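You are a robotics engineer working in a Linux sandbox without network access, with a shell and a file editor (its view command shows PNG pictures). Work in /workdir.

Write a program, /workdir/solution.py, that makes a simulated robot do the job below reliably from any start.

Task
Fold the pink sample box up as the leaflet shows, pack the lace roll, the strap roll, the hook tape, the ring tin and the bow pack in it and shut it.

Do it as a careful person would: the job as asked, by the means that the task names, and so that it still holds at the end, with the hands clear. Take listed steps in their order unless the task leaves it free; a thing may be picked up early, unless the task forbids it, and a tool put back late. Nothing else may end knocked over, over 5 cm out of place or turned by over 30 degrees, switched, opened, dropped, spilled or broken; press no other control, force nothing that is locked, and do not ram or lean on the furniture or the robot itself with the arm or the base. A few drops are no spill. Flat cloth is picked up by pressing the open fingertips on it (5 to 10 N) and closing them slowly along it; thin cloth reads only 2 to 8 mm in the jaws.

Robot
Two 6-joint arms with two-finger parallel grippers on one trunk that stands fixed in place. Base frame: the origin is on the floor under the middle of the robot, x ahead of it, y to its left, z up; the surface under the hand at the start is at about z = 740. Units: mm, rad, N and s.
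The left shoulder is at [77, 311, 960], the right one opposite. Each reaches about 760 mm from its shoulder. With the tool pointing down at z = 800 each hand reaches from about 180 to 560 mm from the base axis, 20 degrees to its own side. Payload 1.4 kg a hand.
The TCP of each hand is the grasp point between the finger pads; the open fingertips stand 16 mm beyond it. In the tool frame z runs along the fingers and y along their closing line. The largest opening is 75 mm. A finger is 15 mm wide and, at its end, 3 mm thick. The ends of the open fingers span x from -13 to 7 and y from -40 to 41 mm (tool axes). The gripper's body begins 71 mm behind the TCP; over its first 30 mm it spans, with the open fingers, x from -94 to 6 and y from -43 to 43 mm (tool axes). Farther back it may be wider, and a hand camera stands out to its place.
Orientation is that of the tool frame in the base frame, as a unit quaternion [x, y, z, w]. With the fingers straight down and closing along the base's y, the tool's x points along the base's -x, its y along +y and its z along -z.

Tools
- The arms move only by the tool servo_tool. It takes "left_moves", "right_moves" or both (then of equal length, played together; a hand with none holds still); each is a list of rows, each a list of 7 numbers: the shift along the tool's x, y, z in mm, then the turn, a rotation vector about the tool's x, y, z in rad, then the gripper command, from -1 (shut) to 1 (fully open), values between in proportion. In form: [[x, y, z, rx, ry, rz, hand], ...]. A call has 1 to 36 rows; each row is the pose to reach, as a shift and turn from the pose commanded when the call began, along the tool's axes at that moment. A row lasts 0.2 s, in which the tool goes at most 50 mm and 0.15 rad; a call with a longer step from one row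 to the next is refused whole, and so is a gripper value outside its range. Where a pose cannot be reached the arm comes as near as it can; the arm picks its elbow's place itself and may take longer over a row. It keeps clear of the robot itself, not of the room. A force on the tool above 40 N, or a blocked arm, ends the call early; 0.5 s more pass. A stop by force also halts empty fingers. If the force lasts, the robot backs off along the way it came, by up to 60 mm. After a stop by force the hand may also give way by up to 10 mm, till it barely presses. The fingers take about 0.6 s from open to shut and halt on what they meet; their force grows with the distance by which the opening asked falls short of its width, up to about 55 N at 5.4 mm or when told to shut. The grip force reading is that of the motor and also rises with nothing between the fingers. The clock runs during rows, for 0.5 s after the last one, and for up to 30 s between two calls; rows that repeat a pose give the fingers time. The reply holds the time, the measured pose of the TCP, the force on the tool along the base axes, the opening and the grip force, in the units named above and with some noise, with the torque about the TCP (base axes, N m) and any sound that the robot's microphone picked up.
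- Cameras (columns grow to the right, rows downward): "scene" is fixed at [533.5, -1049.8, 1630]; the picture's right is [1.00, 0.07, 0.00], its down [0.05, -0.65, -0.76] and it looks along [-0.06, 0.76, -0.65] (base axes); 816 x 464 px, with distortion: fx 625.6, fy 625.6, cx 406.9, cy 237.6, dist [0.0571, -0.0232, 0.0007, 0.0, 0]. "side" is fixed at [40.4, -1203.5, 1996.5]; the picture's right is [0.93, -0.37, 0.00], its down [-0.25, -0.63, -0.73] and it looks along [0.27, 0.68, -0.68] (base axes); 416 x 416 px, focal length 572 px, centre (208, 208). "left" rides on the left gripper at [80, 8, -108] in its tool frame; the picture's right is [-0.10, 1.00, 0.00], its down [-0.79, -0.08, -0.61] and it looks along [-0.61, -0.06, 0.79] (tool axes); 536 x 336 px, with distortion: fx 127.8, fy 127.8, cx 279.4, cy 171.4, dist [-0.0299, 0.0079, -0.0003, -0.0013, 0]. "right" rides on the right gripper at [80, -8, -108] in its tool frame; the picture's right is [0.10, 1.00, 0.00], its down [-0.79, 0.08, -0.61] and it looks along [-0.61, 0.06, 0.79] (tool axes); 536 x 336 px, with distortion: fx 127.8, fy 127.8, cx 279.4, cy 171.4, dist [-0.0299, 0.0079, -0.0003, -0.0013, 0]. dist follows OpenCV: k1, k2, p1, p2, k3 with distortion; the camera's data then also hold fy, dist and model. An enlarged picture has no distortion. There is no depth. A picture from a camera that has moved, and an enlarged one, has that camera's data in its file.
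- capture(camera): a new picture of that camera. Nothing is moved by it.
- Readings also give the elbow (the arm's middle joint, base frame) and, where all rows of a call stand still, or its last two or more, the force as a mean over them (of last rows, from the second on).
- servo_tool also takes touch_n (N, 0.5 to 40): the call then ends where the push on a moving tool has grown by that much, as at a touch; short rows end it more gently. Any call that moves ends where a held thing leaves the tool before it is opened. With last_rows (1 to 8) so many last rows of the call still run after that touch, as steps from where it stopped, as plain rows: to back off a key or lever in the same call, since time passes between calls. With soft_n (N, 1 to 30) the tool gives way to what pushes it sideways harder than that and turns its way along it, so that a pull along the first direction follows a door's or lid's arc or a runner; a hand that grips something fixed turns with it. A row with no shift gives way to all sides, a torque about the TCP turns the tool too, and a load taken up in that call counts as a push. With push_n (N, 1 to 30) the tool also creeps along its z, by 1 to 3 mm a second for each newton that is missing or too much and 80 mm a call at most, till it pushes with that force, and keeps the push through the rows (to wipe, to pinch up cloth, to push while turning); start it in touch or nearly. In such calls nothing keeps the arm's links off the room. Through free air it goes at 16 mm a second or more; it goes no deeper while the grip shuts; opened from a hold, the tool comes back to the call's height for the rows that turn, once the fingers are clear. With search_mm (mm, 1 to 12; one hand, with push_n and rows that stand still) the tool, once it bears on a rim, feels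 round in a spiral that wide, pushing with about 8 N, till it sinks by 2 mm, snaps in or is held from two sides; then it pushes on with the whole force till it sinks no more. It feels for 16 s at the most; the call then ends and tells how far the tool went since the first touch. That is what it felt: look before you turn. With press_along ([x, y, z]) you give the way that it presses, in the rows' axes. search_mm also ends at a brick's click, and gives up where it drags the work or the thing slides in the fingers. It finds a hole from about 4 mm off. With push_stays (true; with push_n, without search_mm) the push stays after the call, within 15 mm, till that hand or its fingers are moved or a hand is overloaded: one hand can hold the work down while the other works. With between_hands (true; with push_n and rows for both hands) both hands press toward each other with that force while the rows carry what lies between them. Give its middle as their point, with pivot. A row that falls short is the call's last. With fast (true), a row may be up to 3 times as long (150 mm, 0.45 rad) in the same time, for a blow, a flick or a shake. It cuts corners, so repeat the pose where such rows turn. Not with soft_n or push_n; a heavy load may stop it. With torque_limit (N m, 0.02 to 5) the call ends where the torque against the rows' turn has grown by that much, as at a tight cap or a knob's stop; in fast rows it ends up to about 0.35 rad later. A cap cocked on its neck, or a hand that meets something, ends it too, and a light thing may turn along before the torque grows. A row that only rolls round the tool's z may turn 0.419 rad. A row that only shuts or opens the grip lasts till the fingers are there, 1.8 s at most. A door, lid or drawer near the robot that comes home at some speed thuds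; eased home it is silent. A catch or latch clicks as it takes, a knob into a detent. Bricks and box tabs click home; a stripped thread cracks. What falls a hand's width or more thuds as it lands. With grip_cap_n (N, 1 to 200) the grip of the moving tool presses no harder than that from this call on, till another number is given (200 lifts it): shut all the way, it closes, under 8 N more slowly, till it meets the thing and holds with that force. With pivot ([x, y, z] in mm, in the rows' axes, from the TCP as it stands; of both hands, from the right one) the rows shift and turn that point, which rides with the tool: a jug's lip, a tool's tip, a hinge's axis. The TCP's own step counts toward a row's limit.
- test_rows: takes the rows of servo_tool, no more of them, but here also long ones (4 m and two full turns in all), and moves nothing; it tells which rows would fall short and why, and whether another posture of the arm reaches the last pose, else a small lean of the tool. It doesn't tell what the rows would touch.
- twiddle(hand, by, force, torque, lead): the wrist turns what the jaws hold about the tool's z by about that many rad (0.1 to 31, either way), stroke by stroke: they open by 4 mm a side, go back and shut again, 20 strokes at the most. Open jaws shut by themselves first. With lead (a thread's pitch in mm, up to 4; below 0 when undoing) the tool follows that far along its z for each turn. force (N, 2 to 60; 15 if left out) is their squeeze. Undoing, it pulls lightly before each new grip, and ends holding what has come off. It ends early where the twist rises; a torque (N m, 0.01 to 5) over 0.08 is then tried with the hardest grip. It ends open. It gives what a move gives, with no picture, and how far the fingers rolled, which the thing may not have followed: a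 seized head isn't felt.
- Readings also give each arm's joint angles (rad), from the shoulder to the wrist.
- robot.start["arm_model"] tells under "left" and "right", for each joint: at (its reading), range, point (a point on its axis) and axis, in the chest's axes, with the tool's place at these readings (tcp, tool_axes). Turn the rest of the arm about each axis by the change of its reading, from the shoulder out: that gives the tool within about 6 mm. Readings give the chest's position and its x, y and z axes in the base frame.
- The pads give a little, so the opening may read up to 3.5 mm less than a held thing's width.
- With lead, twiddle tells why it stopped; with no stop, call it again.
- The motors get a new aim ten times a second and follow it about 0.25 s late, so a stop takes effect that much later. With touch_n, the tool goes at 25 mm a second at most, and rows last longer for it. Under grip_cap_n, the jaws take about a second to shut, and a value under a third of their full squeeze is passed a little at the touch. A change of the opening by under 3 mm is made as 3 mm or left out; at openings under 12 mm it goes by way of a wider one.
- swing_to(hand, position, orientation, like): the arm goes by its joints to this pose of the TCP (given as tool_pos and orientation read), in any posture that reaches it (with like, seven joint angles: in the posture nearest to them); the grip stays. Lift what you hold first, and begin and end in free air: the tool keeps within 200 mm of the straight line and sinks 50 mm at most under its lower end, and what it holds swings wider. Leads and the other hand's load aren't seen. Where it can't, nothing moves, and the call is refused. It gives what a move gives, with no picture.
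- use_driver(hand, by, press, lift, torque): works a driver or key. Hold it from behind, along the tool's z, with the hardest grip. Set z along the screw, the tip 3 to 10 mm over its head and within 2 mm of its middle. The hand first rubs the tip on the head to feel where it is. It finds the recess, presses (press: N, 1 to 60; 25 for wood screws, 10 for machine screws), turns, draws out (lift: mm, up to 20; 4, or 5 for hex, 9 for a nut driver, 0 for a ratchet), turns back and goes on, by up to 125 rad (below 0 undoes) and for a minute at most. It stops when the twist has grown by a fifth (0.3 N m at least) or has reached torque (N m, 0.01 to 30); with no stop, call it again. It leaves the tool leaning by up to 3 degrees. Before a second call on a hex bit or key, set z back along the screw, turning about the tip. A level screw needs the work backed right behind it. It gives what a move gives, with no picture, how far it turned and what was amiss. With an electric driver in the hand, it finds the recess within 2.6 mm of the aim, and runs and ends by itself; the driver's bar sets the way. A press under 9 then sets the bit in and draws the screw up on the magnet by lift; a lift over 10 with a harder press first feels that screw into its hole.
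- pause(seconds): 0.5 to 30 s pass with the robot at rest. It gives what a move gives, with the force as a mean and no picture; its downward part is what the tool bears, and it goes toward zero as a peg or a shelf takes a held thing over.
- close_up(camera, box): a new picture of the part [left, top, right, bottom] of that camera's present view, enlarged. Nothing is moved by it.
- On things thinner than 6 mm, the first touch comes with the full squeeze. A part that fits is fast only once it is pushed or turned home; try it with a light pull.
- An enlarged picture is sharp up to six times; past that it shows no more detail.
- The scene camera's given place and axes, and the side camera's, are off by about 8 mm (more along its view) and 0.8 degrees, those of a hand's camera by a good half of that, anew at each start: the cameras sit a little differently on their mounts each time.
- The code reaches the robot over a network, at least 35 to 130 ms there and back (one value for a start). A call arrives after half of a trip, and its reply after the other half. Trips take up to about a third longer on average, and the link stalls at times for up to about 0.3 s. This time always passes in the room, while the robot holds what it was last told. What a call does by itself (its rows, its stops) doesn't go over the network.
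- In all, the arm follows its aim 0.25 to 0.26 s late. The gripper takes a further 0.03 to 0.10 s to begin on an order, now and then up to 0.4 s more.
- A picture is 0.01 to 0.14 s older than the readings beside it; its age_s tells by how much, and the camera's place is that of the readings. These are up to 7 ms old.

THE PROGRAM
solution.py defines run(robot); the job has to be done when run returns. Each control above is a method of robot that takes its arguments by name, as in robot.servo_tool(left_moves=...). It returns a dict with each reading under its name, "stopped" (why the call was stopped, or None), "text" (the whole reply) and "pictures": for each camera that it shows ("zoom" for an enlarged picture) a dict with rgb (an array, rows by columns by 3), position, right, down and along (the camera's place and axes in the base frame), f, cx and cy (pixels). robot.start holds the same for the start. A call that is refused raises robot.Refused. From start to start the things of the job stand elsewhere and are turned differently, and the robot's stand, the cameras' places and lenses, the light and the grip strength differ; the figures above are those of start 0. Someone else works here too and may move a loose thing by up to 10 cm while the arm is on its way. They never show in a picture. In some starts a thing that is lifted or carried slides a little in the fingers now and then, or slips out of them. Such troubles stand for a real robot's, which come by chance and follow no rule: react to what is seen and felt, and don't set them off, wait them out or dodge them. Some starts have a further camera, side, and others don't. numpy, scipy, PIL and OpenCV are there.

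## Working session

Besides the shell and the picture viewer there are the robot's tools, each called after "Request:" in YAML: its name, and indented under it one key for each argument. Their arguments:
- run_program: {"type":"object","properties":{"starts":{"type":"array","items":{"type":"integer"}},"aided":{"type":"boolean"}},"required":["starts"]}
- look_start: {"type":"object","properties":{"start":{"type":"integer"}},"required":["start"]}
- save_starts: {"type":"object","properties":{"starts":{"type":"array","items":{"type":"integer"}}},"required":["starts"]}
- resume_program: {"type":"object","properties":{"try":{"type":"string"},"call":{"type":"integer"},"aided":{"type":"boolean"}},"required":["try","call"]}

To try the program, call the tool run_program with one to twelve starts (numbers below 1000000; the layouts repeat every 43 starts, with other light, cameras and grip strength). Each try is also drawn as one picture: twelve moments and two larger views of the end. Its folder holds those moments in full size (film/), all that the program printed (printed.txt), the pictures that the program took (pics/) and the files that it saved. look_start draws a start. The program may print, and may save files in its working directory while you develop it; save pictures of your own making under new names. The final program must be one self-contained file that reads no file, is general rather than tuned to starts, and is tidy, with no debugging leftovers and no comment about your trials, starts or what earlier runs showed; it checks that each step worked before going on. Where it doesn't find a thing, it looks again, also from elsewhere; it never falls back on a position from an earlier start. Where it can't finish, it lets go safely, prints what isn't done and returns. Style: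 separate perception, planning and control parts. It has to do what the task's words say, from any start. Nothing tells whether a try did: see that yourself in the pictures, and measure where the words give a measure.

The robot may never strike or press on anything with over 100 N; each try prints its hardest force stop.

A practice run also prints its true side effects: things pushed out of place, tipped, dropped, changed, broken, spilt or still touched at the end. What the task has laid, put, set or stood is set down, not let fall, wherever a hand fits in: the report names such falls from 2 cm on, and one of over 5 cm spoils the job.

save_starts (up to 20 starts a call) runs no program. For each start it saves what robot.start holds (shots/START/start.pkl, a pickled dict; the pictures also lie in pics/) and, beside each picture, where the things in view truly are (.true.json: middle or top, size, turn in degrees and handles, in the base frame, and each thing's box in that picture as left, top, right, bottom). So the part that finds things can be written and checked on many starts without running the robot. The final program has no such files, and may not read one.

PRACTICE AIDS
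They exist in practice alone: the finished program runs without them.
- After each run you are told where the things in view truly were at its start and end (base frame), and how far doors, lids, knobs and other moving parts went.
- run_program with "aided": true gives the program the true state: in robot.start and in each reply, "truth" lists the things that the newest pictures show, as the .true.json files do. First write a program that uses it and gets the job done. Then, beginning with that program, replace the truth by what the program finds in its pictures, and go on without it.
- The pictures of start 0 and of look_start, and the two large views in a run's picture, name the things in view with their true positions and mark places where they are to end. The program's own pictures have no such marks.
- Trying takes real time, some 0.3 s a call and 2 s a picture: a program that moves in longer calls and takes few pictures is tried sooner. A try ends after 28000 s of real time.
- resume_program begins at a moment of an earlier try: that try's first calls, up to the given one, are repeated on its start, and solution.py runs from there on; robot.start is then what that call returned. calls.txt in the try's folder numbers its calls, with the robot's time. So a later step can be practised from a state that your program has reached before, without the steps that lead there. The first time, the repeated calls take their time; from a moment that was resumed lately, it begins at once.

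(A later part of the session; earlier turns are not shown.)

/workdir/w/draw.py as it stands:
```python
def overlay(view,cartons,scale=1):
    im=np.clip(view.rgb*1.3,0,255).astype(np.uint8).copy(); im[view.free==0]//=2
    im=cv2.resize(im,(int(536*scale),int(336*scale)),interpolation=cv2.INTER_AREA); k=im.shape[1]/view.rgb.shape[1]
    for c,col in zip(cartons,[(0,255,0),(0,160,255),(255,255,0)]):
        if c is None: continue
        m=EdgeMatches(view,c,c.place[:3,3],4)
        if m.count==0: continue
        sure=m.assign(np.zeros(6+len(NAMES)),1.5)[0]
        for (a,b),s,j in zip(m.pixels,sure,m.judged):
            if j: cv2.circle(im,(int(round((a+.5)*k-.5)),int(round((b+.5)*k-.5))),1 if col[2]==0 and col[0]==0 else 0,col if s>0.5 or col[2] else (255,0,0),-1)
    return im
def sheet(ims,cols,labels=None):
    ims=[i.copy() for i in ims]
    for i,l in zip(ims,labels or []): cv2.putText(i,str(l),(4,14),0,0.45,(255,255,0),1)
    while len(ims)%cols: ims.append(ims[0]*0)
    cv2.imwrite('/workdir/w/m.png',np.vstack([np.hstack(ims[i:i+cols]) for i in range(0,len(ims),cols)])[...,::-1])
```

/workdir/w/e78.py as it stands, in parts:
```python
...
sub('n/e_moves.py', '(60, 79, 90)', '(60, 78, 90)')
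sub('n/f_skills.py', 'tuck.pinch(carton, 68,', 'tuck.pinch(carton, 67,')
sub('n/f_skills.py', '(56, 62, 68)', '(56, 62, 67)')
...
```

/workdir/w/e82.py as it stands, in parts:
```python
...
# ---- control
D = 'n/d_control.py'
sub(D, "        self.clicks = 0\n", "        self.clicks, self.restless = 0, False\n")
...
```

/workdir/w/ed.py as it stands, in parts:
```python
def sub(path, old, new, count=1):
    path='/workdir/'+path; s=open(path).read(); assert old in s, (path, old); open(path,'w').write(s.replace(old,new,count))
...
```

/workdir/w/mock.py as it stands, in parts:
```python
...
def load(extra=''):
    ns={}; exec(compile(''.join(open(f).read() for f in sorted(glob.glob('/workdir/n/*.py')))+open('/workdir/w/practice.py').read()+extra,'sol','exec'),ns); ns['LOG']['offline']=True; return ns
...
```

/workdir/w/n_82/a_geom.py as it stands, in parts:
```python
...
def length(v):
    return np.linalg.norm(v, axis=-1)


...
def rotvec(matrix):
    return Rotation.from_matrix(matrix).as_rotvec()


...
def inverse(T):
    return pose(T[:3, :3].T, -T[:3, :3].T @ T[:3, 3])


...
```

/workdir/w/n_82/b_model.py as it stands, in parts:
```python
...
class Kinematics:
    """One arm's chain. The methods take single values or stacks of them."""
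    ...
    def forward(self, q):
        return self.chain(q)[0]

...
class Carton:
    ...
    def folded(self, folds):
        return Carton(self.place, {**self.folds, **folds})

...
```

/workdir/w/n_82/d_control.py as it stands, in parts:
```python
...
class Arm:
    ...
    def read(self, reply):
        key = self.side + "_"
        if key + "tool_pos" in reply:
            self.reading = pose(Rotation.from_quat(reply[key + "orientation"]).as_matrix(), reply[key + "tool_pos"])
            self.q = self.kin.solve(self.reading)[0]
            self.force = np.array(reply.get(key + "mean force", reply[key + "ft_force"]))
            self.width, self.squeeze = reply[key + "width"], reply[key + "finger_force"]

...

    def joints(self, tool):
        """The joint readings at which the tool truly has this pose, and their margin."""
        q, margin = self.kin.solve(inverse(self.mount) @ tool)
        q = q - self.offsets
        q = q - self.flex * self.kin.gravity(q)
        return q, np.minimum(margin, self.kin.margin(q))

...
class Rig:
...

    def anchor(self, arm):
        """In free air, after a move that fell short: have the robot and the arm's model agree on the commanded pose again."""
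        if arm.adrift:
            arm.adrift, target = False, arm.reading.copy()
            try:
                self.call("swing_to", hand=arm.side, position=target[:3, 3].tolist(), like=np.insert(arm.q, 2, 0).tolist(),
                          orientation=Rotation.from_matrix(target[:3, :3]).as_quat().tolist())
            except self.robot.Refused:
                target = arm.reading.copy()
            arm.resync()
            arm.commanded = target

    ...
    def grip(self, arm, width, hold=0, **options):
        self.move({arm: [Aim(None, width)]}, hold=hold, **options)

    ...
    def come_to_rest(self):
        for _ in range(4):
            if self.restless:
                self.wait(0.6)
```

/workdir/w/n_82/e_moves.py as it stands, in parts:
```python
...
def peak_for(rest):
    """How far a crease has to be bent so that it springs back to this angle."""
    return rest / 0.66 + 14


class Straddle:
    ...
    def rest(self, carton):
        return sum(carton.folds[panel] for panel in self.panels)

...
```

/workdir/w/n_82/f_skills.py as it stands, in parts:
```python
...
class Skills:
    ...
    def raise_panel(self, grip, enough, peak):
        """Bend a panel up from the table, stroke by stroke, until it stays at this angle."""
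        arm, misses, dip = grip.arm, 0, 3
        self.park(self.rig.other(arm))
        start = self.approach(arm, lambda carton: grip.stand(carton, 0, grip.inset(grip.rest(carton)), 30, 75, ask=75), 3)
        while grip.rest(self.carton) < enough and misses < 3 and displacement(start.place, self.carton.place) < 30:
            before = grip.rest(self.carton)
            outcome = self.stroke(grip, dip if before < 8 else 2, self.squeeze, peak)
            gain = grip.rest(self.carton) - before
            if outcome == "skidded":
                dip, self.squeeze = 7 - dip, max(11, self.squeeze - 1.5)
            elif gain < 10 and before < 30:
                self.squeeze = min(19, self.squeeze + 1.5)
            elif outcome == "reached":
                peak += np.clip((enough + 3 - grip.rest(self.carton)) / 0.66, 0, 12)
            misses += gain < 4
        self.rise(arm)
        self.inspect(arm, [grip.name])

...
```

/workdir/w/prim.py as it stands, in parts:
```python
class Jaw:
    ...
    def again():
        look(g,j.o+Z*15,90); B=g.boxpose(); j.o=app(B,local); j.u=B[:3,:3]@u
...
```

Request:
resume_program:
  try: "082_start2"
  call: 196
  aided: true

```text
start 2: the program ran to its end; ended at 352 s after 1 calls; force stops 0; side effects: trim box is still touched; picture: runs/085_start2/film.png
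truly, at the start (base frame, mm): pink sample box middle [387.0, -8.0, 741.0], turned 43.0 degrees; lace roll middle [476.0, 331.0, 752.0], turned 38.0 degrees; pink sample box inside top [386.0, -7.0, 743.0], turned 43.0 degrees; strap roll middle [269.0, 362.0, 749.0], turned 61.0 degrees; hook tape middle [451.0, -411.0, 754.0], turned 102.0 degrees; ring tin middle [478.0, -262.0, 750.0], turned -73.0 degrees; bow pack middle [353.0, -288.0, 751.0], turned -63.0 degrees; pink sample box back wall middle [316.0, 68.0, 741.0], turned to -0.0 degrees (shut 90.0, open 0.0); pink sample box lid middle [249.0, 141.0, 741.0], turned to -0.0 degrees (shut 90.0, open 0.0); pink sample box right back ear middle [407.0, 152.0, 741.0], turned to 0.0 degrees (shut 90.0, open 0.0); pink sample box right lid wing middle [331.0, 221.0, 741.0], turned to 0.0 degrees (shut 90.0, open 0.0); pink sample box left back ear middle [225.0, -16.0, 741.0], turned to 0.0 degrees (shut 90.0, open 0.0); pink sample box left lid wing middle [163.0, 66.0, 741.0], turned to 0.0 degrees (shut 90.0, open 0.0); pink sample box lid flap middle [184.0, 211.0, 741.0], turned to 0.0 degrees (shut 90.0, open 0.0); pink sample box right side middle [478.0, 76.0, 741.0], turned to 0.0 degrees (shut 90.0, open 0.0); pink sample box left side middle [296.0, -92.0, 741.0], turned to 0.0 degrees (shut 90.0, open 0.0)
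truly, at the end (base frame, mm): pink sample box middle [388.0, -6.0, 741.0], turned 43.0 degrees; lace roll middle [476.0, 331.0, 752.0], turned 38.0 degrees; pink sample box inside top [387.0, -5.0, 743.0], turned 43.0 degrees; strap roll middle [269.0, 362.0, 749.0], turned 61.0 degrees; hook tape middle [451.0, -411.0, 754.0], turned 102.0 degrees; ring tin middle [478.0, -262.0, 750.0], turned -73.0 degrees; bow pack middle [353.0, -288.0, 751.0], turned -63.0 degrees; pink sample box right back ear middle [405.0, 152.0, 754.0], turned to 0.2 degrees (shut 90.0, open 0.0); pink sample box right side middle [476.0, 76.0, 754.0], turned to 33.9 degrees (shut 90.0, open 0.0); pink sample box back wall middle [317.0, 70.0, 741.0], turned to 0.0 degrees (shut 90.0, open 0.0); pink sample box right lid wing middle [330.0, 222.0, 742.0], turned to 0.0 degrees (shut 90.0, open 0.0); pink sample box right front ear middle [549.0, -2.0, 754.0], turned to 0.2 degrees (shut 90.0, open 0.0); pink sample box lid middle [249.0, 142.0, 742.0], turned to -0.0 degrees (shut 90.0, open 0.0); pink sample box front wall middle [460.0, -82.0, 742.0], turned to 0.1 degrees (shut 90.0, open 0.0); pink sample box wall top middle [477.0, -101.0, 742.0], turned to -0.0 degrees (shut 90.0, open 0.0); pink sample box left side middle [313.0, -77.0, 764.0], turned to 85.4 degrees (shut 90.0, open 0.0)
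truly, parts that move: pink sample box back wall turns from 90 (shut) to 0 (open) degrees: -0 at the start, -0 to 0.1 on the way, 0 at the end; pink sample box lid turns from 90 (shut) to 0 (open) degrees: -0 at the start, -0.1 to -0 on the way, -0 at the end; pink sample box right back ear turns from 90 (shut) to 0 (open) degrees: 0 at the start, 0 to 0.2 on the way, 0.2 at the end; pink sample box right lid wing turns from 90 (shut) to 0 (open) degrees: 0 at the start, 0 to 0 on the way, 0 at the end; pink sample box left back ear turns from 90 (shut) to 0 (open) degrees: 0 at the start, -6.2 to 0 on the way, -6.2 at the end; pink sample box left lid wing turns from 90 (shut) to 0 (open) degrees: 0 at the start, 0 to 0 on the way, -0 at the end; pink sample box lid flap turns from 90 (shut) to 0 (open) degrees: 0 at the start, 0 to 0 on the way, 0 at the end; pink sample box right side turns from 90 (shut) to 0 (open) degrees: 0 at the start, 0 to 72.7 on the way, 33.9 at the end
None
time_s: 350.4
left_tool_pos: [420.8, 92.6, 768.1]
left_orientation: [0.39, 0.88, 0.24, 0.125]
left_ft_force: [4.7, -4.0, -1.1]
left_mean force: [-1.01, 1.84, 1.03]
left_ft_torque: [0.03, 0.13, -0.04]
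left_width: 21.0
left_finger_force: 0.1
left_joint angles: [0.74, 0.874, 0.0, 1.545, 0.628, 2.11, -0.12]
left_elbow: [224.1, 150.1, 1128.9]
right_tool_pos: [245.6, -419.8, 970.4]
right_orientation: [-0.001, 0.995, 0.001, 0.102]
right_ft_force: [0.4, 0.8, 0.3]
right_mean force: [0.03, 0.09, -0.05]
right_ft_torque: [-0.02, -0.03, 0.0]
right_width: 75.0
right_finger_force: 0.0
right_joint angles: [-0.552, -0.215, 0.0, 2.039, 1.145, 1.463, -0.543]
right_elbow: [29.2, -281.2, 1218.1]
left joints allow a turn about the tool's z of: [1.92, -2.269]
chest position: [0.1, 0.0, 960.0]
chest axes: [[1.0, 0.0, 0.0], [0.0, 1.0, 0.0], [0.0, 0.0, 1.0]]
None
time_s: 352.2
left_tool_pos: [429.8, 98.4, 781.2]
left_orientation: [0.386, 0.874, 0.263, 0.135]
left_ft_force: [0.7, 0.2, 3.7]
left_mean force: [0.52, 0.78, 2.41]
left_ft_torque: [0.01, 0.02, 0.03]
left_width: 74.8
left_finger_force: 0.1
left_joint angles: [0.733, 0.86, 0.0, 1.534, 0.639, 2.164, -0.133]
left_elbow: [222.9, 153.0, 1132.0]
right_tool_pos: [245.6, -419.8, 970.4]
right_orientation: [-0.001, 0.995, 0.001, 0.102]
right_ft_force: [0.3, 0.5, -0.1]
right_mean force: [0.11, -0.03, -0.19]
right_ft_torque: [-0.02, 0.0, 0.0]
right_width: 75.0
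right_finger_force: 0.1
right_joint angles: [-0.552, -0.215, 0.0, 2.039, 1.145, 1.463, -0.543]
right_elbow: [29.2, -281.2, 1218.1]
left joints allow a turn about the tool's z of: [1.92, -2.269]
chest position: [0.1, 0.0, 960.0]
chest axes: [[1.0, 0.0, 0.0], [0.0, 1.0, 0.0], [0.0, 0.0, 1.0]]
```

```bash
cd /workdir && cat w/rp.py | head -40; cat > w/o7.py <<'EOF'
exec(open('/workdir/w/rp.py').read())
import sys
run=int(sys.argv[1])
for st in map(int,sys.argv[2:]):
    L=pickle.load(open('/workdir/runs/%03d_start%d/log.pkl'%(run,st),'rb'))
    out=[];ds=[]
    for x in L['shots']:
        i=0 if x['side']=='left' else 1; a=x['state']['arms'][i]
        k=Kinematics.__new__(Kinematics); vars(k).update(L['kin'][i])
        if a['aim_']['force'].any(): continue
        D=inverse(k.forward(a['wanted']))@k.forward(a['q']); d=length(D[:3,3]); r=length(rotvec(D[:3,:3]))
        ds.append((d,r,np.abs(a['wanted']-a['q']).max()))
        if d>7 or r>0.035: out.append('%d%s:%.0f/%.2f'%(x['n'],x['side'][0],d,r))
    ds=np.array(ds); print(st,len(ds),'pct50/90/97 mm',np.percentile(ds[:,0],[50,90,97]).round(1),'rad',(np.percentile(ds[:,1],[50,90,97])*100).round(1),'q',(np.percentile(ds[:,2],[50,90,97])*100).round(1),' '.join(out)[:500])
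EOF
OMP_NUM_THREADS=1 python3 w/o7.py 82 0 1 2 3 4 5 6 7
```

```text
"""Replay helpers: exec this; then R=Replay(run,start); R.view(i)"""
import sys,glob,pickle,cv2,numpy as np,copy
sys.path.insert(0,'/workdir/w'); import mock
ns=mock.load(open('/workdir/w/draw.py').read()); globals().update({k:v for k,v in ns.items() if not k.startswith('__') and k!='run'})
class Replay:
    def __init__(s,run,start=None):
        s.dir=glob.glob('/workdir/runs/%03d_start%s'%(run,'*' if start is None else start))[0]; s.start=int(s.dir.split('start')[-1])
        s.log=pickle.load(open(s.dir+'/log.pkl','rb')); s.shots=s.log['shots']
        s.job=Job(mock.Mock(s.start if s.start<20 else 0)); LOG['job']=s.job; s.eyes=s.job.eyes
        if 'kin' in s.log:
            for a,k in zip(s.job.arms,s.log['kin']): vars(a.kin).update(k)
    def index(s,n): return [x['n'] for x in s.shots].index(n)
    def view(s,i,calib=None):
        x=s.shots[i]; LOG['job']=s.job; restore(s.job,x['state']); LOG['truth']=x['truth']; LOG['fresh']=x['fresh']; LOG['n']=x['n']
        if calib is not None:
            LOG['gauge']=calib.get('gauge',np.eye(4)); vars(s.job.room).update(calib['room'])
            for a,d in zip(s.job.arms,calib['arms']):
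                for k in 'mount offsets flex eye cast'.split(): setattr(a,k,d[k])
        p=dict(x['picture']); p['rgb']=cv2.imdecode(p['rgb'],1); arm=s.job.arms[x['side']=='right']
        s.job.rig.call=lambda *a,**k: dict(pictures=dict(zoom=p))
        return s.eyes.shoot(arm)
0 137 pct50/90/97 mm [1.7 2.9 4. ] rad [0.4 0.7 0.8] q [0.6 1.3 2.2] 
1 180 pct50/90/97 mm [2.1 3.1 4. ] rad [0.6 1.  1.3] q [0.8 1.2 1.7] 
2 77 pct50/90/97 mm [ 2.5 90.2 92.4] rad [ 0.7 20.7 21.1] q [ 0.8 17.8 33.6] 200l:84/0.20 212l:84/0.20 222l:79/0.20 232l:80/0.21 238l:72/0.21 242l:78/0.21 256l:84/0.21 266l:84/0.20 276l:84/0.20 283l:109/0.22 288l:88/0.24 302l:88/0.20 312l:89/0.20 322l:90/0.20 328l:103/0.21 332l:86/0.20 346l:87/0.20 356l:90/0.20 366l:90/0.20 372l:83/0.20 376l:88/0.21 390l:92/0.20 400l:93/0.20 410l:91/0.20 416l:83/0.20 420l:88/0.21 434l:90/0.20 444l:90/0.20 454l:91/0.20 460l:83/0.21
3 167 pct50/90/97 mm [2.8 5.2 6.5] rad [0.5 1.  1.1] q [1.  2.5 4.5] 94r:8/0.01 393l:7/0.01
4 184 pct50/90/97 mm [1.7 3.3 4.2] rad [0.5 0.8 1. ] q [0.7 1.2 2.1] 
5 156 pct50/90/97 mm [1.8 3.1 4.5] rad [0.5 0.8 1.1] q [0.7 1.3 1.9] 
6 173 pct50/90/97 mm [1.4 3.9 4.8] rad [0.5 1.1 1.2] q [0.6 1.4 1.7] 
7 158 pct50/90/97 mm [1.9 3.7 4.1] rad [0.4 0.7 0.9] q [0.8 1.3 1.6] 915r:7/0.01
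```

```bash
cd /workdir && python3 w/lg.py 82 0 440 640 | cut -c1-420 | head -30; python3 w/lg.py 82 1 560 800 | cut -c1-420 | head -30
```

```text
##### 082_start0
. {fw=74 wt=54 iw=60 rfe=84 !fw:-14,wt:-23,iw:+48,rfe:-14,lfe:-29}
469 rolled l [-15. 13. 8.] w11.8/30 fw=90 wt=70 iw=106 lfe=90 rfe=90 [390. 33.] 168 <click, click>
479 seated l [-15. 10. 33.] w28.3/0 fw=89 wt=80 iw=99 [399. 29.] 170 {fw=89 rs=90 rfe=81 !wt:-25,iw:-39,rfe:-9,lfe:-18} {rfe=78 lfe=74 !wt:-26}
493 >> lock_front RollOver(l front wall 1 L0 A-20) Hold(r L0 (-20, 35) T0 t-25) cost 2.1 { !wt:-26,iw:-39,lfe:-15} {rfe=84 !wt:-25,iw:-39,rfe:-6,lfe:-14} {ls=88 lfe=77 !wt:-26,iw:-39,rfe:-5,lfe:-12}
521 rolled l [25. 11. 5.] w8.7/37 fw=90 wt=81 iw=100 lfe=90 rfe=90 [402. 27.] 169
531 seated l [22. 9. 32.] w28.2/0 fw=89 wt=80 iw=99 [403. 27.] 169
533 rolled l [23. 16. 8.] w28.2/0 fw=89 wt=80 iw=99 lfe=90 rfe=90 [403. 27.] 169
543 seated l [24. 10. 33.] w28.3/0 fw=89 wt=80 iw=98 [406. 28.] 169
545 rolled l [28. 18. 8.] w28.3/0 fw=89 wt=80 iw=98 lfe=90 rfe=90 [406. 28.] 169
555 seated l [25. 10. 32.] w27.8/0 fw=89 wt=81 iw=98 [406. 27.] 170 { !wt:-26,iw:-38,lfe:-12} {rfe=79 !wt:-29,iw:-35,rfe:-11}
581 best_place from cost 2.7: stay [] 17s
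581 >> lock_front RollOver(l front wall 1 L-16 A-20) Hold(r L0 (-20, 35) T30 t-25) cost 2.7 { !wt:-29,iw:-35,lfe:-11} {rfe=84 !wt:-29,iw:-34,rfe:-5,lfe:-10} { !wt:-29,iw:-35,lfe:-14}
606 rolled l [26. 11. 6.] w8.7/36 fw=90 wt=85 iw=96 lfe=90 rfe=90 [409. 23.] 169
616 seated l [24. 10. 33.] w28.2/0 fw=89 wt=83 iw=96 [412. 23.] 169
618 rolled l [27. 16. 7.] w28.2/0 fw=89 wt=83 iw=96 lfe=90 rfe=90 [412. 23.] 169
628 seated l [27. 11. 30.] w28.1/0 fw=89 wt=82 iw=97 [413. 24.] 169
630 rolled l [30. 18. 8.] w28.1/0 fw=89 wt=82 iw=97 lfe=90 rfe=90 [413. 24.] 169
640 seated l [29. 9. 32.] w27.9/0 fw=89 wt=82 iw=97 [416. 22.] 169
##### 082_start1
 {fw=75 wt=55 iw=60 !fw:-9,wt:-28,iw:+47,rfe:-7,lfe:-18}
578 rolled l [-17. 14. 9.] w13.2/21 fw=89 wt=70 iw=104 lfe=90 rfe=90 [365. -17.] 178
588 seated l [-18. 11. 12.] w28.2/0 fw=90 wt=79 iw=100 [357. -7.] 179
590 rolled l [-32. 26. 12.] w28.2/0 fw=90 wt=79 iw=100 lfe=90 rfe=90 [357. -8.] 179 <click, click>
600 seated l [-29. 9. 15.] w28.2/0 fw=89 wt=82 iw=96 [357. -17.] 179 {fw=87 ls=89 lfe=82 !wt:-27,iw:-36,rfe:-6,lfe:-7} {fw=90 rs=90 !wt:-35,iw:-29,lfe:-8}
613 >> lock_front RollOver(l front wall 1 L0 A-20) Hold(r L0 (-20, 35) T0 t-25) cost 2.2 { !wt:-34,iw:-29,lfe:-8} { !wt:-34,iw:-29,rfe:-6,lfe:-7} {fw=70 rfe=85 !fw:-19,wt:-34,iw:-29,lfe:-5}
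643 rolled l [25. 11. 7.] w8.7/35 fw=90 wt=90 iw=91 lfe=90 rfe=90 [359. -19.] 179
653 seated l [22. 11. 21.] w28.2/0 fw=89 wt=88 iw=91 [360. -20.] 179
655 rolled l [25. 16. 9.] w28.2/0 fw=89 wt=88 iw=91 lfe=90 rfe=90 [360. -20.] 179
665 seated l [25. 9. 23.] w28.2/0 fw=89 wt=88 iw=91 [363. -20.] 179
667 rolled l [27. 16. 10.] w28.2/0 fw=89 wt=88 iw=91 lfe=90 rfe=90 [363. -20.] 179
677 seated l [26. 9. 19.] w28.2/0 fw=89 wt=88 iw=92 [364. -20.] 179 {fw=87 !wt:-32,iw:-31,lfe:-5} {fw=90 rfe=81 !wt:-31,iw:-31,rfe:-9}
702 best_place from cost 1.9: stay ['bow pack'] 17s
702 >> transfer Grasp(r L0 T180) Grasp(r L0 T180) cost 1.1 [ 452. -411.] -> [ 361. -412.] [ -3. 394.] [0.86 bow [2.7 2.1] 1 moved [-0.2 -0.2]] [0.95 bow [2.9 1.9] 1 moved [0.8 1.8]]
722 >> lock_front RollOver(l front wall 1 L0 A-20) Hold(r L0 (-20, 35) T0 t-25) cost 2.2 { !wt:-31,iw:-31,lfe:-7} {rfe=85 !wt:-31,iw:-31,rfe:-5,lfe:-7} { !wt:-31,iw:-31,lfe:-8}
753 rolled l [21. 11. 9.] w8.7/35 fw=90 wt=88 iw=93 lfe=90 rfe=90 [366. -21.] 179
763 seated l [20. 11. 20.] w28.2/0 fw=89 wt=88 iw=92 [369. -23.] 179
765 rolled l [24. 17. 9.] w28.2/0 fw=89 wt=88 iw=92 lfe=90 rfe=90 [369. -23.] 179
775 seated l [23. 10. 13.] w28.2/0 fw=89 wt=87 iw=92 [371. -22.] 179
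777 rolled l [25. 18. 11.] w28.2/0 fw=89 wt=87 iw=92 lfe=90 rfe=90 [371. -22.] 179
787 seated l [26. 9. 13.] w28.2/0 fw=89 wt=87 iw=92 [372. -22.] 179 { !wt:-32,iw:-32,rfe:-6,lfe:-8}
```

```bash
cd /workdir && sed -n '/^class Eyes/,$p' n/c_see.py
```

```text
class Eyes:
    def __init__(self, rig):
        self.rig, self.room, self.carton = rig, Room(), None
        self.room.ends = min(-560, rig.arms[1].reading[1, 3] - 40), max(560, rig.arms[0].reading[1, 3] + 110)
        self.cameras = {arm: Camera(rig.robot.start["pictures"][arm.side], arm) for arm in rig.arms}
        self.calibration = Calibration(rig.arms, self.room.height)
        self.spreads = np.full(len(NAMES), 0.6)         # how uncertain each fold is
        self.outcomes = [{}]

    def shoot(self, arm, points=None, box=None):
        """A view from the hand at rest: the whole of it, or enlarged around some points or to a part."""
        self.rig.come_to_rest()
        camera, other = self.cameras[arm].put(arm.true()), self.rig.other(arm)
        box = box or ([0, 0, *camera.shape[::-1]] if points is None else camera.box_around(points))
        view = View(self.rig.call("close_up", camera=arm.side, box=box)["pictures"]["zoom"], arm, self.room)
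        view.cover_balls(other.kin.balls(other.kin.solve(other.true())[0], BODY_BALLS))
        for part in gripper_parts(other.width):
            view.cover(apply(other.true(), part), 5)
        return view

    def scan(self, arm):
        """The whole view, and both halves of its clear part enlarged."""
        rows, columns = self.cameras[arm].shape
        return [self.shoot(arm)] + [self.shoot(arm, box=[int(left * columns), 0, int((left + 0.56) * columns), int(0.56 * rows)])
                                    for left in (0, 0.44)]

    def sight_blank(self, view):
        """Find the flat blank in a view and calibrate the arm on it."""
        doubt = np.r_[[3 * DEG] * 3, [15] * 3, [0.05] * len(NAMES)]
        guess = self.carton or Carton(level(430, 60, self.room.height, 0))
        fits = [Fit(view, guess, doubt, view.tool[:3, 3]).refine()] if self.carton else []
        if not (fits and fits[0].clean):
            turns = range(-40, 41, 4) if self.carton else range(0, 360, 4)
            fits += [Fit(view, Carton(place), doubt, view.tool[:3, 3]).refine()
                     for place in likely_places(view, guess, self.room.height, turns)]
        fit = max(fits, key=lambda fit: fit.score)
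        if fit.good:
            self.calibration.add(fit)
            self.carton = Carton(self.calibration.blank)
            self.room.height = self.carton.place[2, 3]
        return fit.good

    def expect(self, outcomes, spread):
        """The folds should now be about as in one of these outcomes, the likeliest first."""
        self.outcomes = [{name: outcome.get(name, self.carton.folds[name]) for other in outcomes for name in other} for outcome in outcomes]
        self.spreads[[NAMES.index(name) for name in self.outcomes[0]]] = spread
        self.carton, *others = map(self.carton.folded, self.outcomes)
        self.room.rivals = [carton for carton in others if edge_points(carton)[:, 2].max() > self.room.height + 60]

    def doubt_folds(self):
        """Leave every crease that has been bent, or that hangs on one, open to a fresh measurement."""
        bent = np.abs(list(self.carton.folds.values())) > 4
        self.spreads = np.maximum(self.spreads, 4 * TURNED_BY[:, bent].any(1))

    def believe(self, carton):
        """What is packed goes along with the box."""
        for thing in self.room.things:
            if thing.packed:
                thing.place = carton.place @ inverse(self.carton.place) @ thing.place
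        self.carton = carton

    def track(self, view, drift):
        """Fit the carton to a view; it may have shifted by about `drift`. False if it is not found there."""
        view, place = view.without(self.room.things), self.carton.place
        place = level(*place[:2, 3], self.room.height, yaw_of(place))

        def best_fit(place, drift):
            doubt = np.r_[0.4 * DEG, 0.4 * DEG, drift * DEG / 3, drift, drift, 1.2, self.spreads]
            fits = [Fit(view, self.carton.folded(outcome).placed(place), doubt, place[:3, 3], rounds)
                    for outcome in self.outcomes for rounds in ((Fit.NEAR, Fit.NEAR), (Fit.WIDE, Fit.MIDDLE, Fit.NEAR))]
            return max(fits, key=lambda fit: fit.score).refine().searched()

        fit = best_fit(place, drift)
        if not fit.clean:
            places = likely_places(view, fit.carton.placed(place), self.room.height, range(-30, 31, 5))
            fit = max([fit] + [best_fit(place, 9) for place in places[:2]], key=lambda other: other.score + 8 * (other is fit))
        self.fit = fit
        found = fit.good and self.room.has_room_for(fit.carton)
        if found:
            self.believe(fit.carton)
            touched = np.abs(list(self.carton.folds.values())) > 4
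            self.spreads = np.hypot(np.sqrt(np.diag(fit.covariance)[6:]), np.where(touched, 1.2, 0.3))
            self.outcomes, self.room.rivals = [{}], []
        return found

    def spot(self, view, thing, reach=None):
        """How well a thing is seen, and where: within `reach` of where it was, or anywhere on the table."""
        room = self.room
        xs, ys, floor = (room.near_edge, room.near_edge + 560), (room.ends[0] + 15, room.ends[1] - 15), room.height
        if reach and thing.place is not None:
            x, y, floor = thing.place[:3, 3]
            xs, ys = (x - reach, x + reach), (y - reach, y + reach)
        view = view.without(other for other in room.things if other is not thing and other.seen)
        view.cover([(room.leaflet_foot + room.LEAFLET_LEAN * up, y, room.height + up) for y in room.leaflet_span for up in (0, 250)], 2)
        score, place = find_thing(view, thing, xs, ys, floor)
        if thing.place is not None and place[:3, 0] @ thing.place[:3, 0] < 0:
            place = place @ level(0, 0, 0, np.pi)
        return score, place

    def find_room(self, views):
        """The table and the leaflet, from some wide views. True if both are found."""
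        views = [view.renew() for view in views]
        return find_leaflet(views, self.room, self.carton.place[:3, 3]) and find_table(views, self.room)

    def find_things(self, views, reach=None):
        """Look for the things that are not seen yet: anywhere, or within reach of where they were. True if none is left."""
        for thing in sorted(self.room.things, key=lambda thing: -length(COLOURS.get(thing.name, (0, 0)))):
            if not thing.seen:
                score, place = max((self.spot(view, thing, reach) for view in views), key=lambda found: found[0])
                thing.score = score
                if score > 0.42:
                    thing.place, thing.seen = place, True
        return all(thing.seen for thing in self.room.things)
```

```bash
cd /workdir && python3 - <<'EOF'
import sys; sys.path.insert(0,'w')
from ed import *
sub('n/d_control.py','''    def anchor(self, arm):
        """In free air, after a move that fell short: have the robot and the arm's model agree on the commanded pose again."""
        if arm.adrift:
            arm.adrift, target''','''    def anchor(self, arm):
        """In free air: agree with the robot on the commanded pose, which it drops at a stop or when something leaves the fingers."""
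        if arm.is_astray():
            self.come_to_rest()
        if arm.adrift or arm.is_astray():
            arm.adrift, target''')
sub('n/d_control.py','''    def joints(self, tool):
        """The joint readings at''','''    def is_astray(self):
        """Whether the tool is farther from its commanded pose than soft joints account for."""
        miss = inverse(self.commanded) @ self.reading
        return length(miss[:3, 3]) + 150 * length(rotvec(miss[:3, :3])) > 18

    def joints(self, tool):
        """The joint readings at''')
sub('n/c_see.py','''        """What is packed goes along with the box."""
''','''        """What is packed goes along with the box. A front wall that stands after both tabs have clicked has its strip inside."""
        if self.rig.clicks >= 2 and carton.folds["front wall"] > 80:
            carton = carton.folded({"wall top": 84, "inner wall": 96})
''')
sub('n/f_skills.py','''            elif outcome == "reached":''','''            elif outcome == "reached" and peak_for(grip.rest(self.carton)) > peak - 35:''')
EOF
for s in 0 1 2 3 4 5 6 7; do echo "## $s"; grep -E "shut_lid|over |lead |pressed|TROUBLE" runs/082_start$s/log.txt | sed -n '/shut_lid/,$p' | cut -c1-150 | sed 's/  */ /g'; done | head -120
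```

```text
## 0
1025/1835s >> shut_lid LidPush(r name=back wall side=-1 lean=0 along=-25) Tuck(l name=front wall side=1 lean=0 along=-30) cost 1.1
1053/1887s over l [27. 49. 98.] w70.0/0 bw=90 lid=67 lf=60 llw=89 rlw=91? [491. 34.] 169
1062/1903s lead l [28. 47. 97.] w38.4/1 bw=89 lid=70 lf=77 [491. 33.] 169
1067/1909s lead l [27. 46. 97.] w25.6/2 bw=85 lid=75 lf=109 [491. 34.] 169
1072/1914s lead l [27. 43. 84.] w25.6/2 bw=86 lid=80 lf=113 [491. 34.] 169
1076/1918s lead l [27. 41. 74.] w25.6/2 bw=86 lid=84 lf=112 [491. 34.] 169
1082/1928s pressed False l [27. 49. 72.] w60.1/2 bw=86 lid=81 lf=87 llw=89? rlw=89 [491. 35.] 169
1088/1937s lead l [28. 50. 98.] w38.5/0 bw=86 lid=79 lf=68 [491. 36.] 168
1093/1943s lead l [27. 42. 95.] w25.9/2 bw=85 lid=78 lf=95 [491. 34.] 169
1098/1948s lead l [28. 40. 84.] w25.9/2 bw=86 lid=83 lf=98 [491. 34.] 168
1103/1953s lead l [28. 36. 68.] w25.9/2 bw=87 lid=88 lf=98 [491. 33.] 168
1108/1961s pressed True l [31. 37. 43.] w60.0/0 bw=88 lid=94 lf=86 llw=89? rlw=88 [491. 35.] 169
## 1
1586/2864s >> shut_lid LidPush(r name=back wall side=-1 lean=0 along=-25) Tuck(l name=front wall side=1 lean=0 along=-30) cost 1.1
1613/2911s over l [29. 48. 97.] w69.9/0 bw=90 lid=68 lf=48 llw=91 rlw=91? [390. 51.] -177
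1623/2928s lead l [30. 45. 96.] w38.1/1 bw=88 lid=73 lf=77 [390. 49.] -178
1628/2934s lead l [30. 46. 95.] w27.0/2 bw=85 lid=77 lf=116 [390. 50.] -178
1632/2938s lead l [30. 42. 86.] w27.0/2 bw=86 lid=80 lf=118 [390. 50.] -178
1634/2940s lead l [30. 41. 74.] w27.0/2 bw=86 lid=85 lf=118 [390. 50.] -178
1640/2950s pressed False l [30. 41. 57.] w60.3/1 bw=91 lid=86 lf=39 llw=91? rlw=89 [390. 51.] -178
1645/2958s lead l [31. 48. 96.] w38.4/1 bw=85 lid=75 lf=79 [390. 51.] -178
1650/2963s lead l [31. 45. 95.] w25.8/2 bw=85 lid=76 lf=117 [390. 50.] -178
1654/2968s lead l [30. 42. 86.] w25.8/1 bw=86 lid=80 lf=119 [390. 50.] -178
1656/2969s lead l [30. 41. 75.] w25.8/2 bw=86 lid=84 lf=119 [390. 50.] -178
1661/2978s pressed True l [31. 41. 47.] w60.0/1 bw=89 lid=92 lf=88 llw=91? rlw=89 [389. 55.] -179
## 2
## 3
1172/2211s >> shut_lid LidPush(r name=back wall side=-1 lean=8 along=-25) Tuck(l name=front wall side=1 lean=0 along=-30) cost 1.8
1204/2268s over l [32. 48. 95.] w69.7/0 bw=90 lid=67 lf=58 llw=93 rlw=90? [472. 76.] 170
1216/2289s lead l [32. 46. 96.] w38.2/0 bw=88 lid=73 lf=74 [472. 74.] 170
1221/2295s lead l [33. 46. 98.] w26.3/2 bw=85 lid=75 lf=107 [473. 75.] 169
1226/2301s lead l [32. 42. 85.] w26.3/2 bw=86 lid=80 lf=115 [473. 74.] 169
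1230/2305s lead l [32. 40. 73.] w26.3/2 bw=86 lid=85 lf=114 [473. 74.] 169
1235/2314s pressed True l [31. 41. 45.] w60.3/0 bw=89 lid=93 lf=87 llw=93? rlw=89 [473. 78.] 168
## 4
1215/2210s >> shut_lid LidPush(r name=back wall side=-1 lean=16 along=-25) Tuck(l name=front wall side=1 lean=0 along=-30) cost 1.6
1243/2255s over l [25. 48. 98.] w70.0/0 bw=90 lid=66 lf=61 llw=88 rlw=90? [458. 96.] 162
1254/2274s lead l [26. 45. 97.] w38.8/1 bw=88 lid=72 lf=75 [457. 94.] 162
1259/2280s lead l [25. 43. 93.] w25.8/2 bw=85 lid=77 lf=109 [457. 95.] 162
1264/2286s lead l [26. 41. 85.] w25.8/2 bw=86 lid=80 lf=112 [457. 95.] 162
1268/2290s lead l [25. 37. 73.] w25.8/1 bw=86 lid=85 lf=112 [456. 95.] 163
1273/2299s pressed True l [25. 39. 47.] w59.8/1 bw=88 lid=93 lf=87 llw=88? rlw=88? [456. 98.] 163
## 5
1008/1868s >> shut_lid LidPush(r name=back wall side=-1 lean=0 along=-25) Tuck(l name=front wall side=1 lean=-16 along=-30) cost 2.2
1040/1926s over l [30. 52. 97.] w70.1/0 bw=91 lid=65 lf=58 llw=91 rlw=89? [503. 70.] 163
1050/1945s lead l [30. 47. 96.] w38.4/0 bw=88 lid=73 lf=74 [503. 67.] 162
1055/1950s lead l [29. 45. 94.] w27.2/2 bw=85 lid=76 lf=107 [504. 67.] 162
1060/1956s lead l [30. 42. 85.] w27.2/2 bw=86 lid=80 lf=112 [504. 66.] 161
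1065/1961s lead l [30. 39. 71.] w27.2/2 bw=86 lid=85 lf=112 [504. 66.] 161
1070/1970s pressed True l [33. 41. 46.] w60.2/0 bw=88 lid=93 lf=87 llw=91? rlw=89 [503. 69.] 162
## 6
1006/1846s >> shut_lid LidPush(r name=back wall side=-1 lean=0 along=-25) Tuck(l name=front wall side=1 lean=0 along=-30) cost 2.3
1034/1901s over l [31. 51. 96.] w70.0/0 bw=89 lid=68 lf=59 llw=88 rlw=90? [493. 70.] 170
1044/1919s lead l [32. 48. 96.] w38.5/1 bw=88 lid=73 lf=77 [493. 69.] 170
1049/1925s lead l [31. 46. 95.] w25.7/2 bw=85 lid=76 lf=112 [494. 69.] 170
1053/1929s lead l [31. 44. 86.] w25.7/2 bw=86 lid=80 lf=117 [494. 69.] 170
1057/1934s lead l [30. 41. 73.] w25.7/2 bw=86 lid=84 lf=116 [494. 69.] 170
1062/1942s pressed True l [33. 41. 43.] w59.9/0 bw=90 lid=93 lf=87 llw=88? rlw=88 [494. 71.] 169
## 7
974/1761s >> shut_lid LidPush(r name=back wall side=-1 lean=0 along=25) Tuck(l name=front wall side=1 lean=0 along=30) cost 1.8
1006/1813s over l [-31. 51. 96.] w70.0/0 bw=91 lid=66 lf=64 llw=92? rlw=89 [456. 121.] -177
1019/1835s lead l [-31. 46. 94.] w38.0/1 bw=88 lid=73 lf=78 [456. 117.] -177
1024/1841s lead l [-33. 47. 96.] w27.1/1 bw=85 lid=74 lf=109 [456. 119.] -177
1029/1846s lead l [-33. 42. 86.] w27.1/1 bw=85 lid=78 lf=110 [456. 118.] -177
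1031/1848s lead l [-33. 40. 74.] w27.1/0 bw=86 lid=82 lf=109 [456. 118.] -177
1037/1858s pressed False l [-32. 50. 74.] w60.7/3 bw=86 lid=81 lf=88 llw=91 rlw=89? [456. 119.] -177
1041/1864s lead l [-31. 48. 97.] w38.3/0 bw=85 lid=75 lf=72 [456. 119.] -177
1046/1870s lead l [-30. 45. 94.] w25.7/2 bw=85 lid=76 lf=112 [457. 118.] -177
1051/1875s lead l [-31. 42. 85.] w25.7/1 bw=86 lid=79 lf=113 [457. 118.] -177
1055/1880s lead l [-31. 40. 73.] w28.7/0 bw=86 lid=82 lf=110 [457. 118.] -178
1061/1890s pressed False l [-31. 49. 74.] w60.4/2 bw=86 lid=81 lf=87 llw=90 rlw=89? [457. 119.] -178
1066/1897s lead l [-30. 49. 97.] w38.3/0 bw=86 lid=78 lf=68 [457. 119.] -177
1071/1903s lead l [-30. 41. 93.] w26.7/2 bw=86 lid=79 lf=97 [457. 118.] -178
1076/1909s lead l [-30. 38. 80.] w26.7/3 bw=86 lid=84 lf=100 [457. 118.] -178
1081/1914s lead l [-30. 36. 70.] w26.7/2 bw=87 lid=88 lf=100 [458. 118.] -178
1086/1922s pressed True l [-29. 38. 48.] w59.7/1 bw=88 lid=92 lf=87 llw=90? rlw=89? [458. 119.] -178
```

```bash
cd /workdir && for s in 4 6 7 5; do echo "## $s"; grep -E -A9 "transfer" runs/082_start$s/log.txt | grep -E "transfer|spot|TROUBLE|tip|things|NOTE" | sed -n '1,40p' | cut -c1-170 | sed 's/  */ /g; s/name=//; s/Grasp//g' | grep -B3 -A5 TROUBLE; done | head -80
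```

```text
## 4
1132/2099s >> transfer (r lean=-35 turn=80) (r lean=-35 turn=20) cost 2.5 [ 372. -378.] -> [464. 120.] [ 0. -25.]
1137/2110s spot 0.81 ring [-4. -3.8] moved [-0.5 -4.5]
1154/2139s spot 0.42 ring [0.4 0.2] moved [-7.5 0.5]
1154/2139s TROUBLE the ring tin is not where it should be
1154/2139s 1150 r tip [ 1. -25. 17.] aim [ 0. -25. 16.] F [-0. -1. 0.] ask 56 w 56.1/0
1154/2139s 1151 r tip [ -0. -26. 92.] aim [ 0. -25. 87.] F [ 0. 0. -0.] ask 56 w 56.1/0
1154/2139s 1152 r tip [ -0. -25. 91.] aim [ 0. -25. 87.] F [-2. -4. -0.] ask 75 w 75.1/0
1194/2179s >> transfer (l lean=0 turn=320) (l lean=0 turn=0) cost 1.1 [458. 123.] -> [465. 119.] [ 0. -25.]
1199/2189s spot 0.51 ring [ 0.9 -1.3] moved [ 1.5 -2.5]
## 6
824/1575s spot 0.75 lace [-1.7 -0.1] moved [ 0. -2.]
824/1575s >> transfer (l lean=12 turn=80) (l lean=12 turn=240) cost 0.4 [331. 319.] -> [549. 90.] [-55. -31.]
828/1581s spot 0.89 strap [-1.1 2.1] moved [-2. 4.]
833/1592s TROUBLE the fingers have missed the strap roll
833/1592s 831 l tip [ 198. -228. 44.] aim [ 198. -228. 44.] F [-2. 0. -1.] ask 75 w 75.1/0
833/1592s 832 l tip [ 198. -227. 12.] aim [ 198. -228. 12.] F [ 0. -1. 1.] ask 75 w 75.1/0
833/1592s 833 l tip [ 198. -227. 11.] aim [ 198. -228. 12.] F [-1. 0. -0.] ask 0 w 0.0/0
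852/1613s things strap [-0.9 -0.8] 0.78; hook [0.7 1.3] 0.16; ring [ 4.4 -0.4] 0.70
862/1621s >> transfer (l lean=12 turn=80) (l lean=12 turn=240) cost 0.5 [420. 306.] -> [549. 88.] [-55. -31.]
--
908/1710s >> transfer (r lean=-35 turn=80) (r lean=-35 turn=0) cost 2.2 [ 370. -376.] -> [494. 77.] [ 0. -7.]
914/1725s spot 0.73 ring [-0.1 -0.9] moved [-4.5 -0.5]
932/1758s spot 0.31 ring [5.5 0.8] moved [1.5 0.5]
932/1758s TROUBLE the ring tin is not where it should be
932/1758s 928 r tip [-0. -6. 16.] aim [-0. -7. 16.] F [2. 3. 1.] ask 56 w 56.2/0
932/1758s 929 r tip [-2. -7. 89.] aim [-0. -7. 87.] F [-0. 1. -0.] ask 56 w 56.2/0
932/1758s 930 r tip [-1. -6. 89.] aim [-0. -7. 87.] F [ 0. 0. -1.] ask 75 w 75.1/0
982/1809s >> transfer (l lean=-12 turn=0) (l lean=-12 turn=0) cost 1.2 [497. 77.] -> [493. 86.] [ 0. -16.]
987/1820s spot 0.44 ring [ 2.5 -0.2] moved [-1.5 -0.5]
## 7
900/1652s >> transfer (r lean=-35 turn=200) (r lean=-35 turn=0) cost 1.2 [ 648. -292.] -> [456. 114.] [0. 2.]
905/1666s spot 0.65 ring [-1.1 1.5] moved [-2.5 2.5]
924/1701s spot 0.36 ring [ 3.6 -0. ] moved [2.5 0.5]
924/1701s TROUBLE the ring tin is not where it should be
924/1701s 921 r tip [-0. 2. 17.] aim [ 0. 2. 16.] F [3. 3. 1.] ask 56 w 56.4/0
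924/1701s 922 r tip [-2. 3. 89.] aim [ 0. 2. 87.] F [ -7. -10. -1.] ask 56 w 56.4/0
924/1701s 923 r tip [-1. 2. 89.] aim [ 0. 2. 87.] F [ 1. 1. -0.] ask 75 w 74.9/0
954/1731s >> transfer (l lean=-12 turn=0) (l lean=-12 turn=0) cost 0.3 [459. 118.] -> [457. 116.] [-0. 2.]
959/1742s spot 0.52 ring [ 2.1 -1.5] moved [ 0.5 -1.5]
## 5
```

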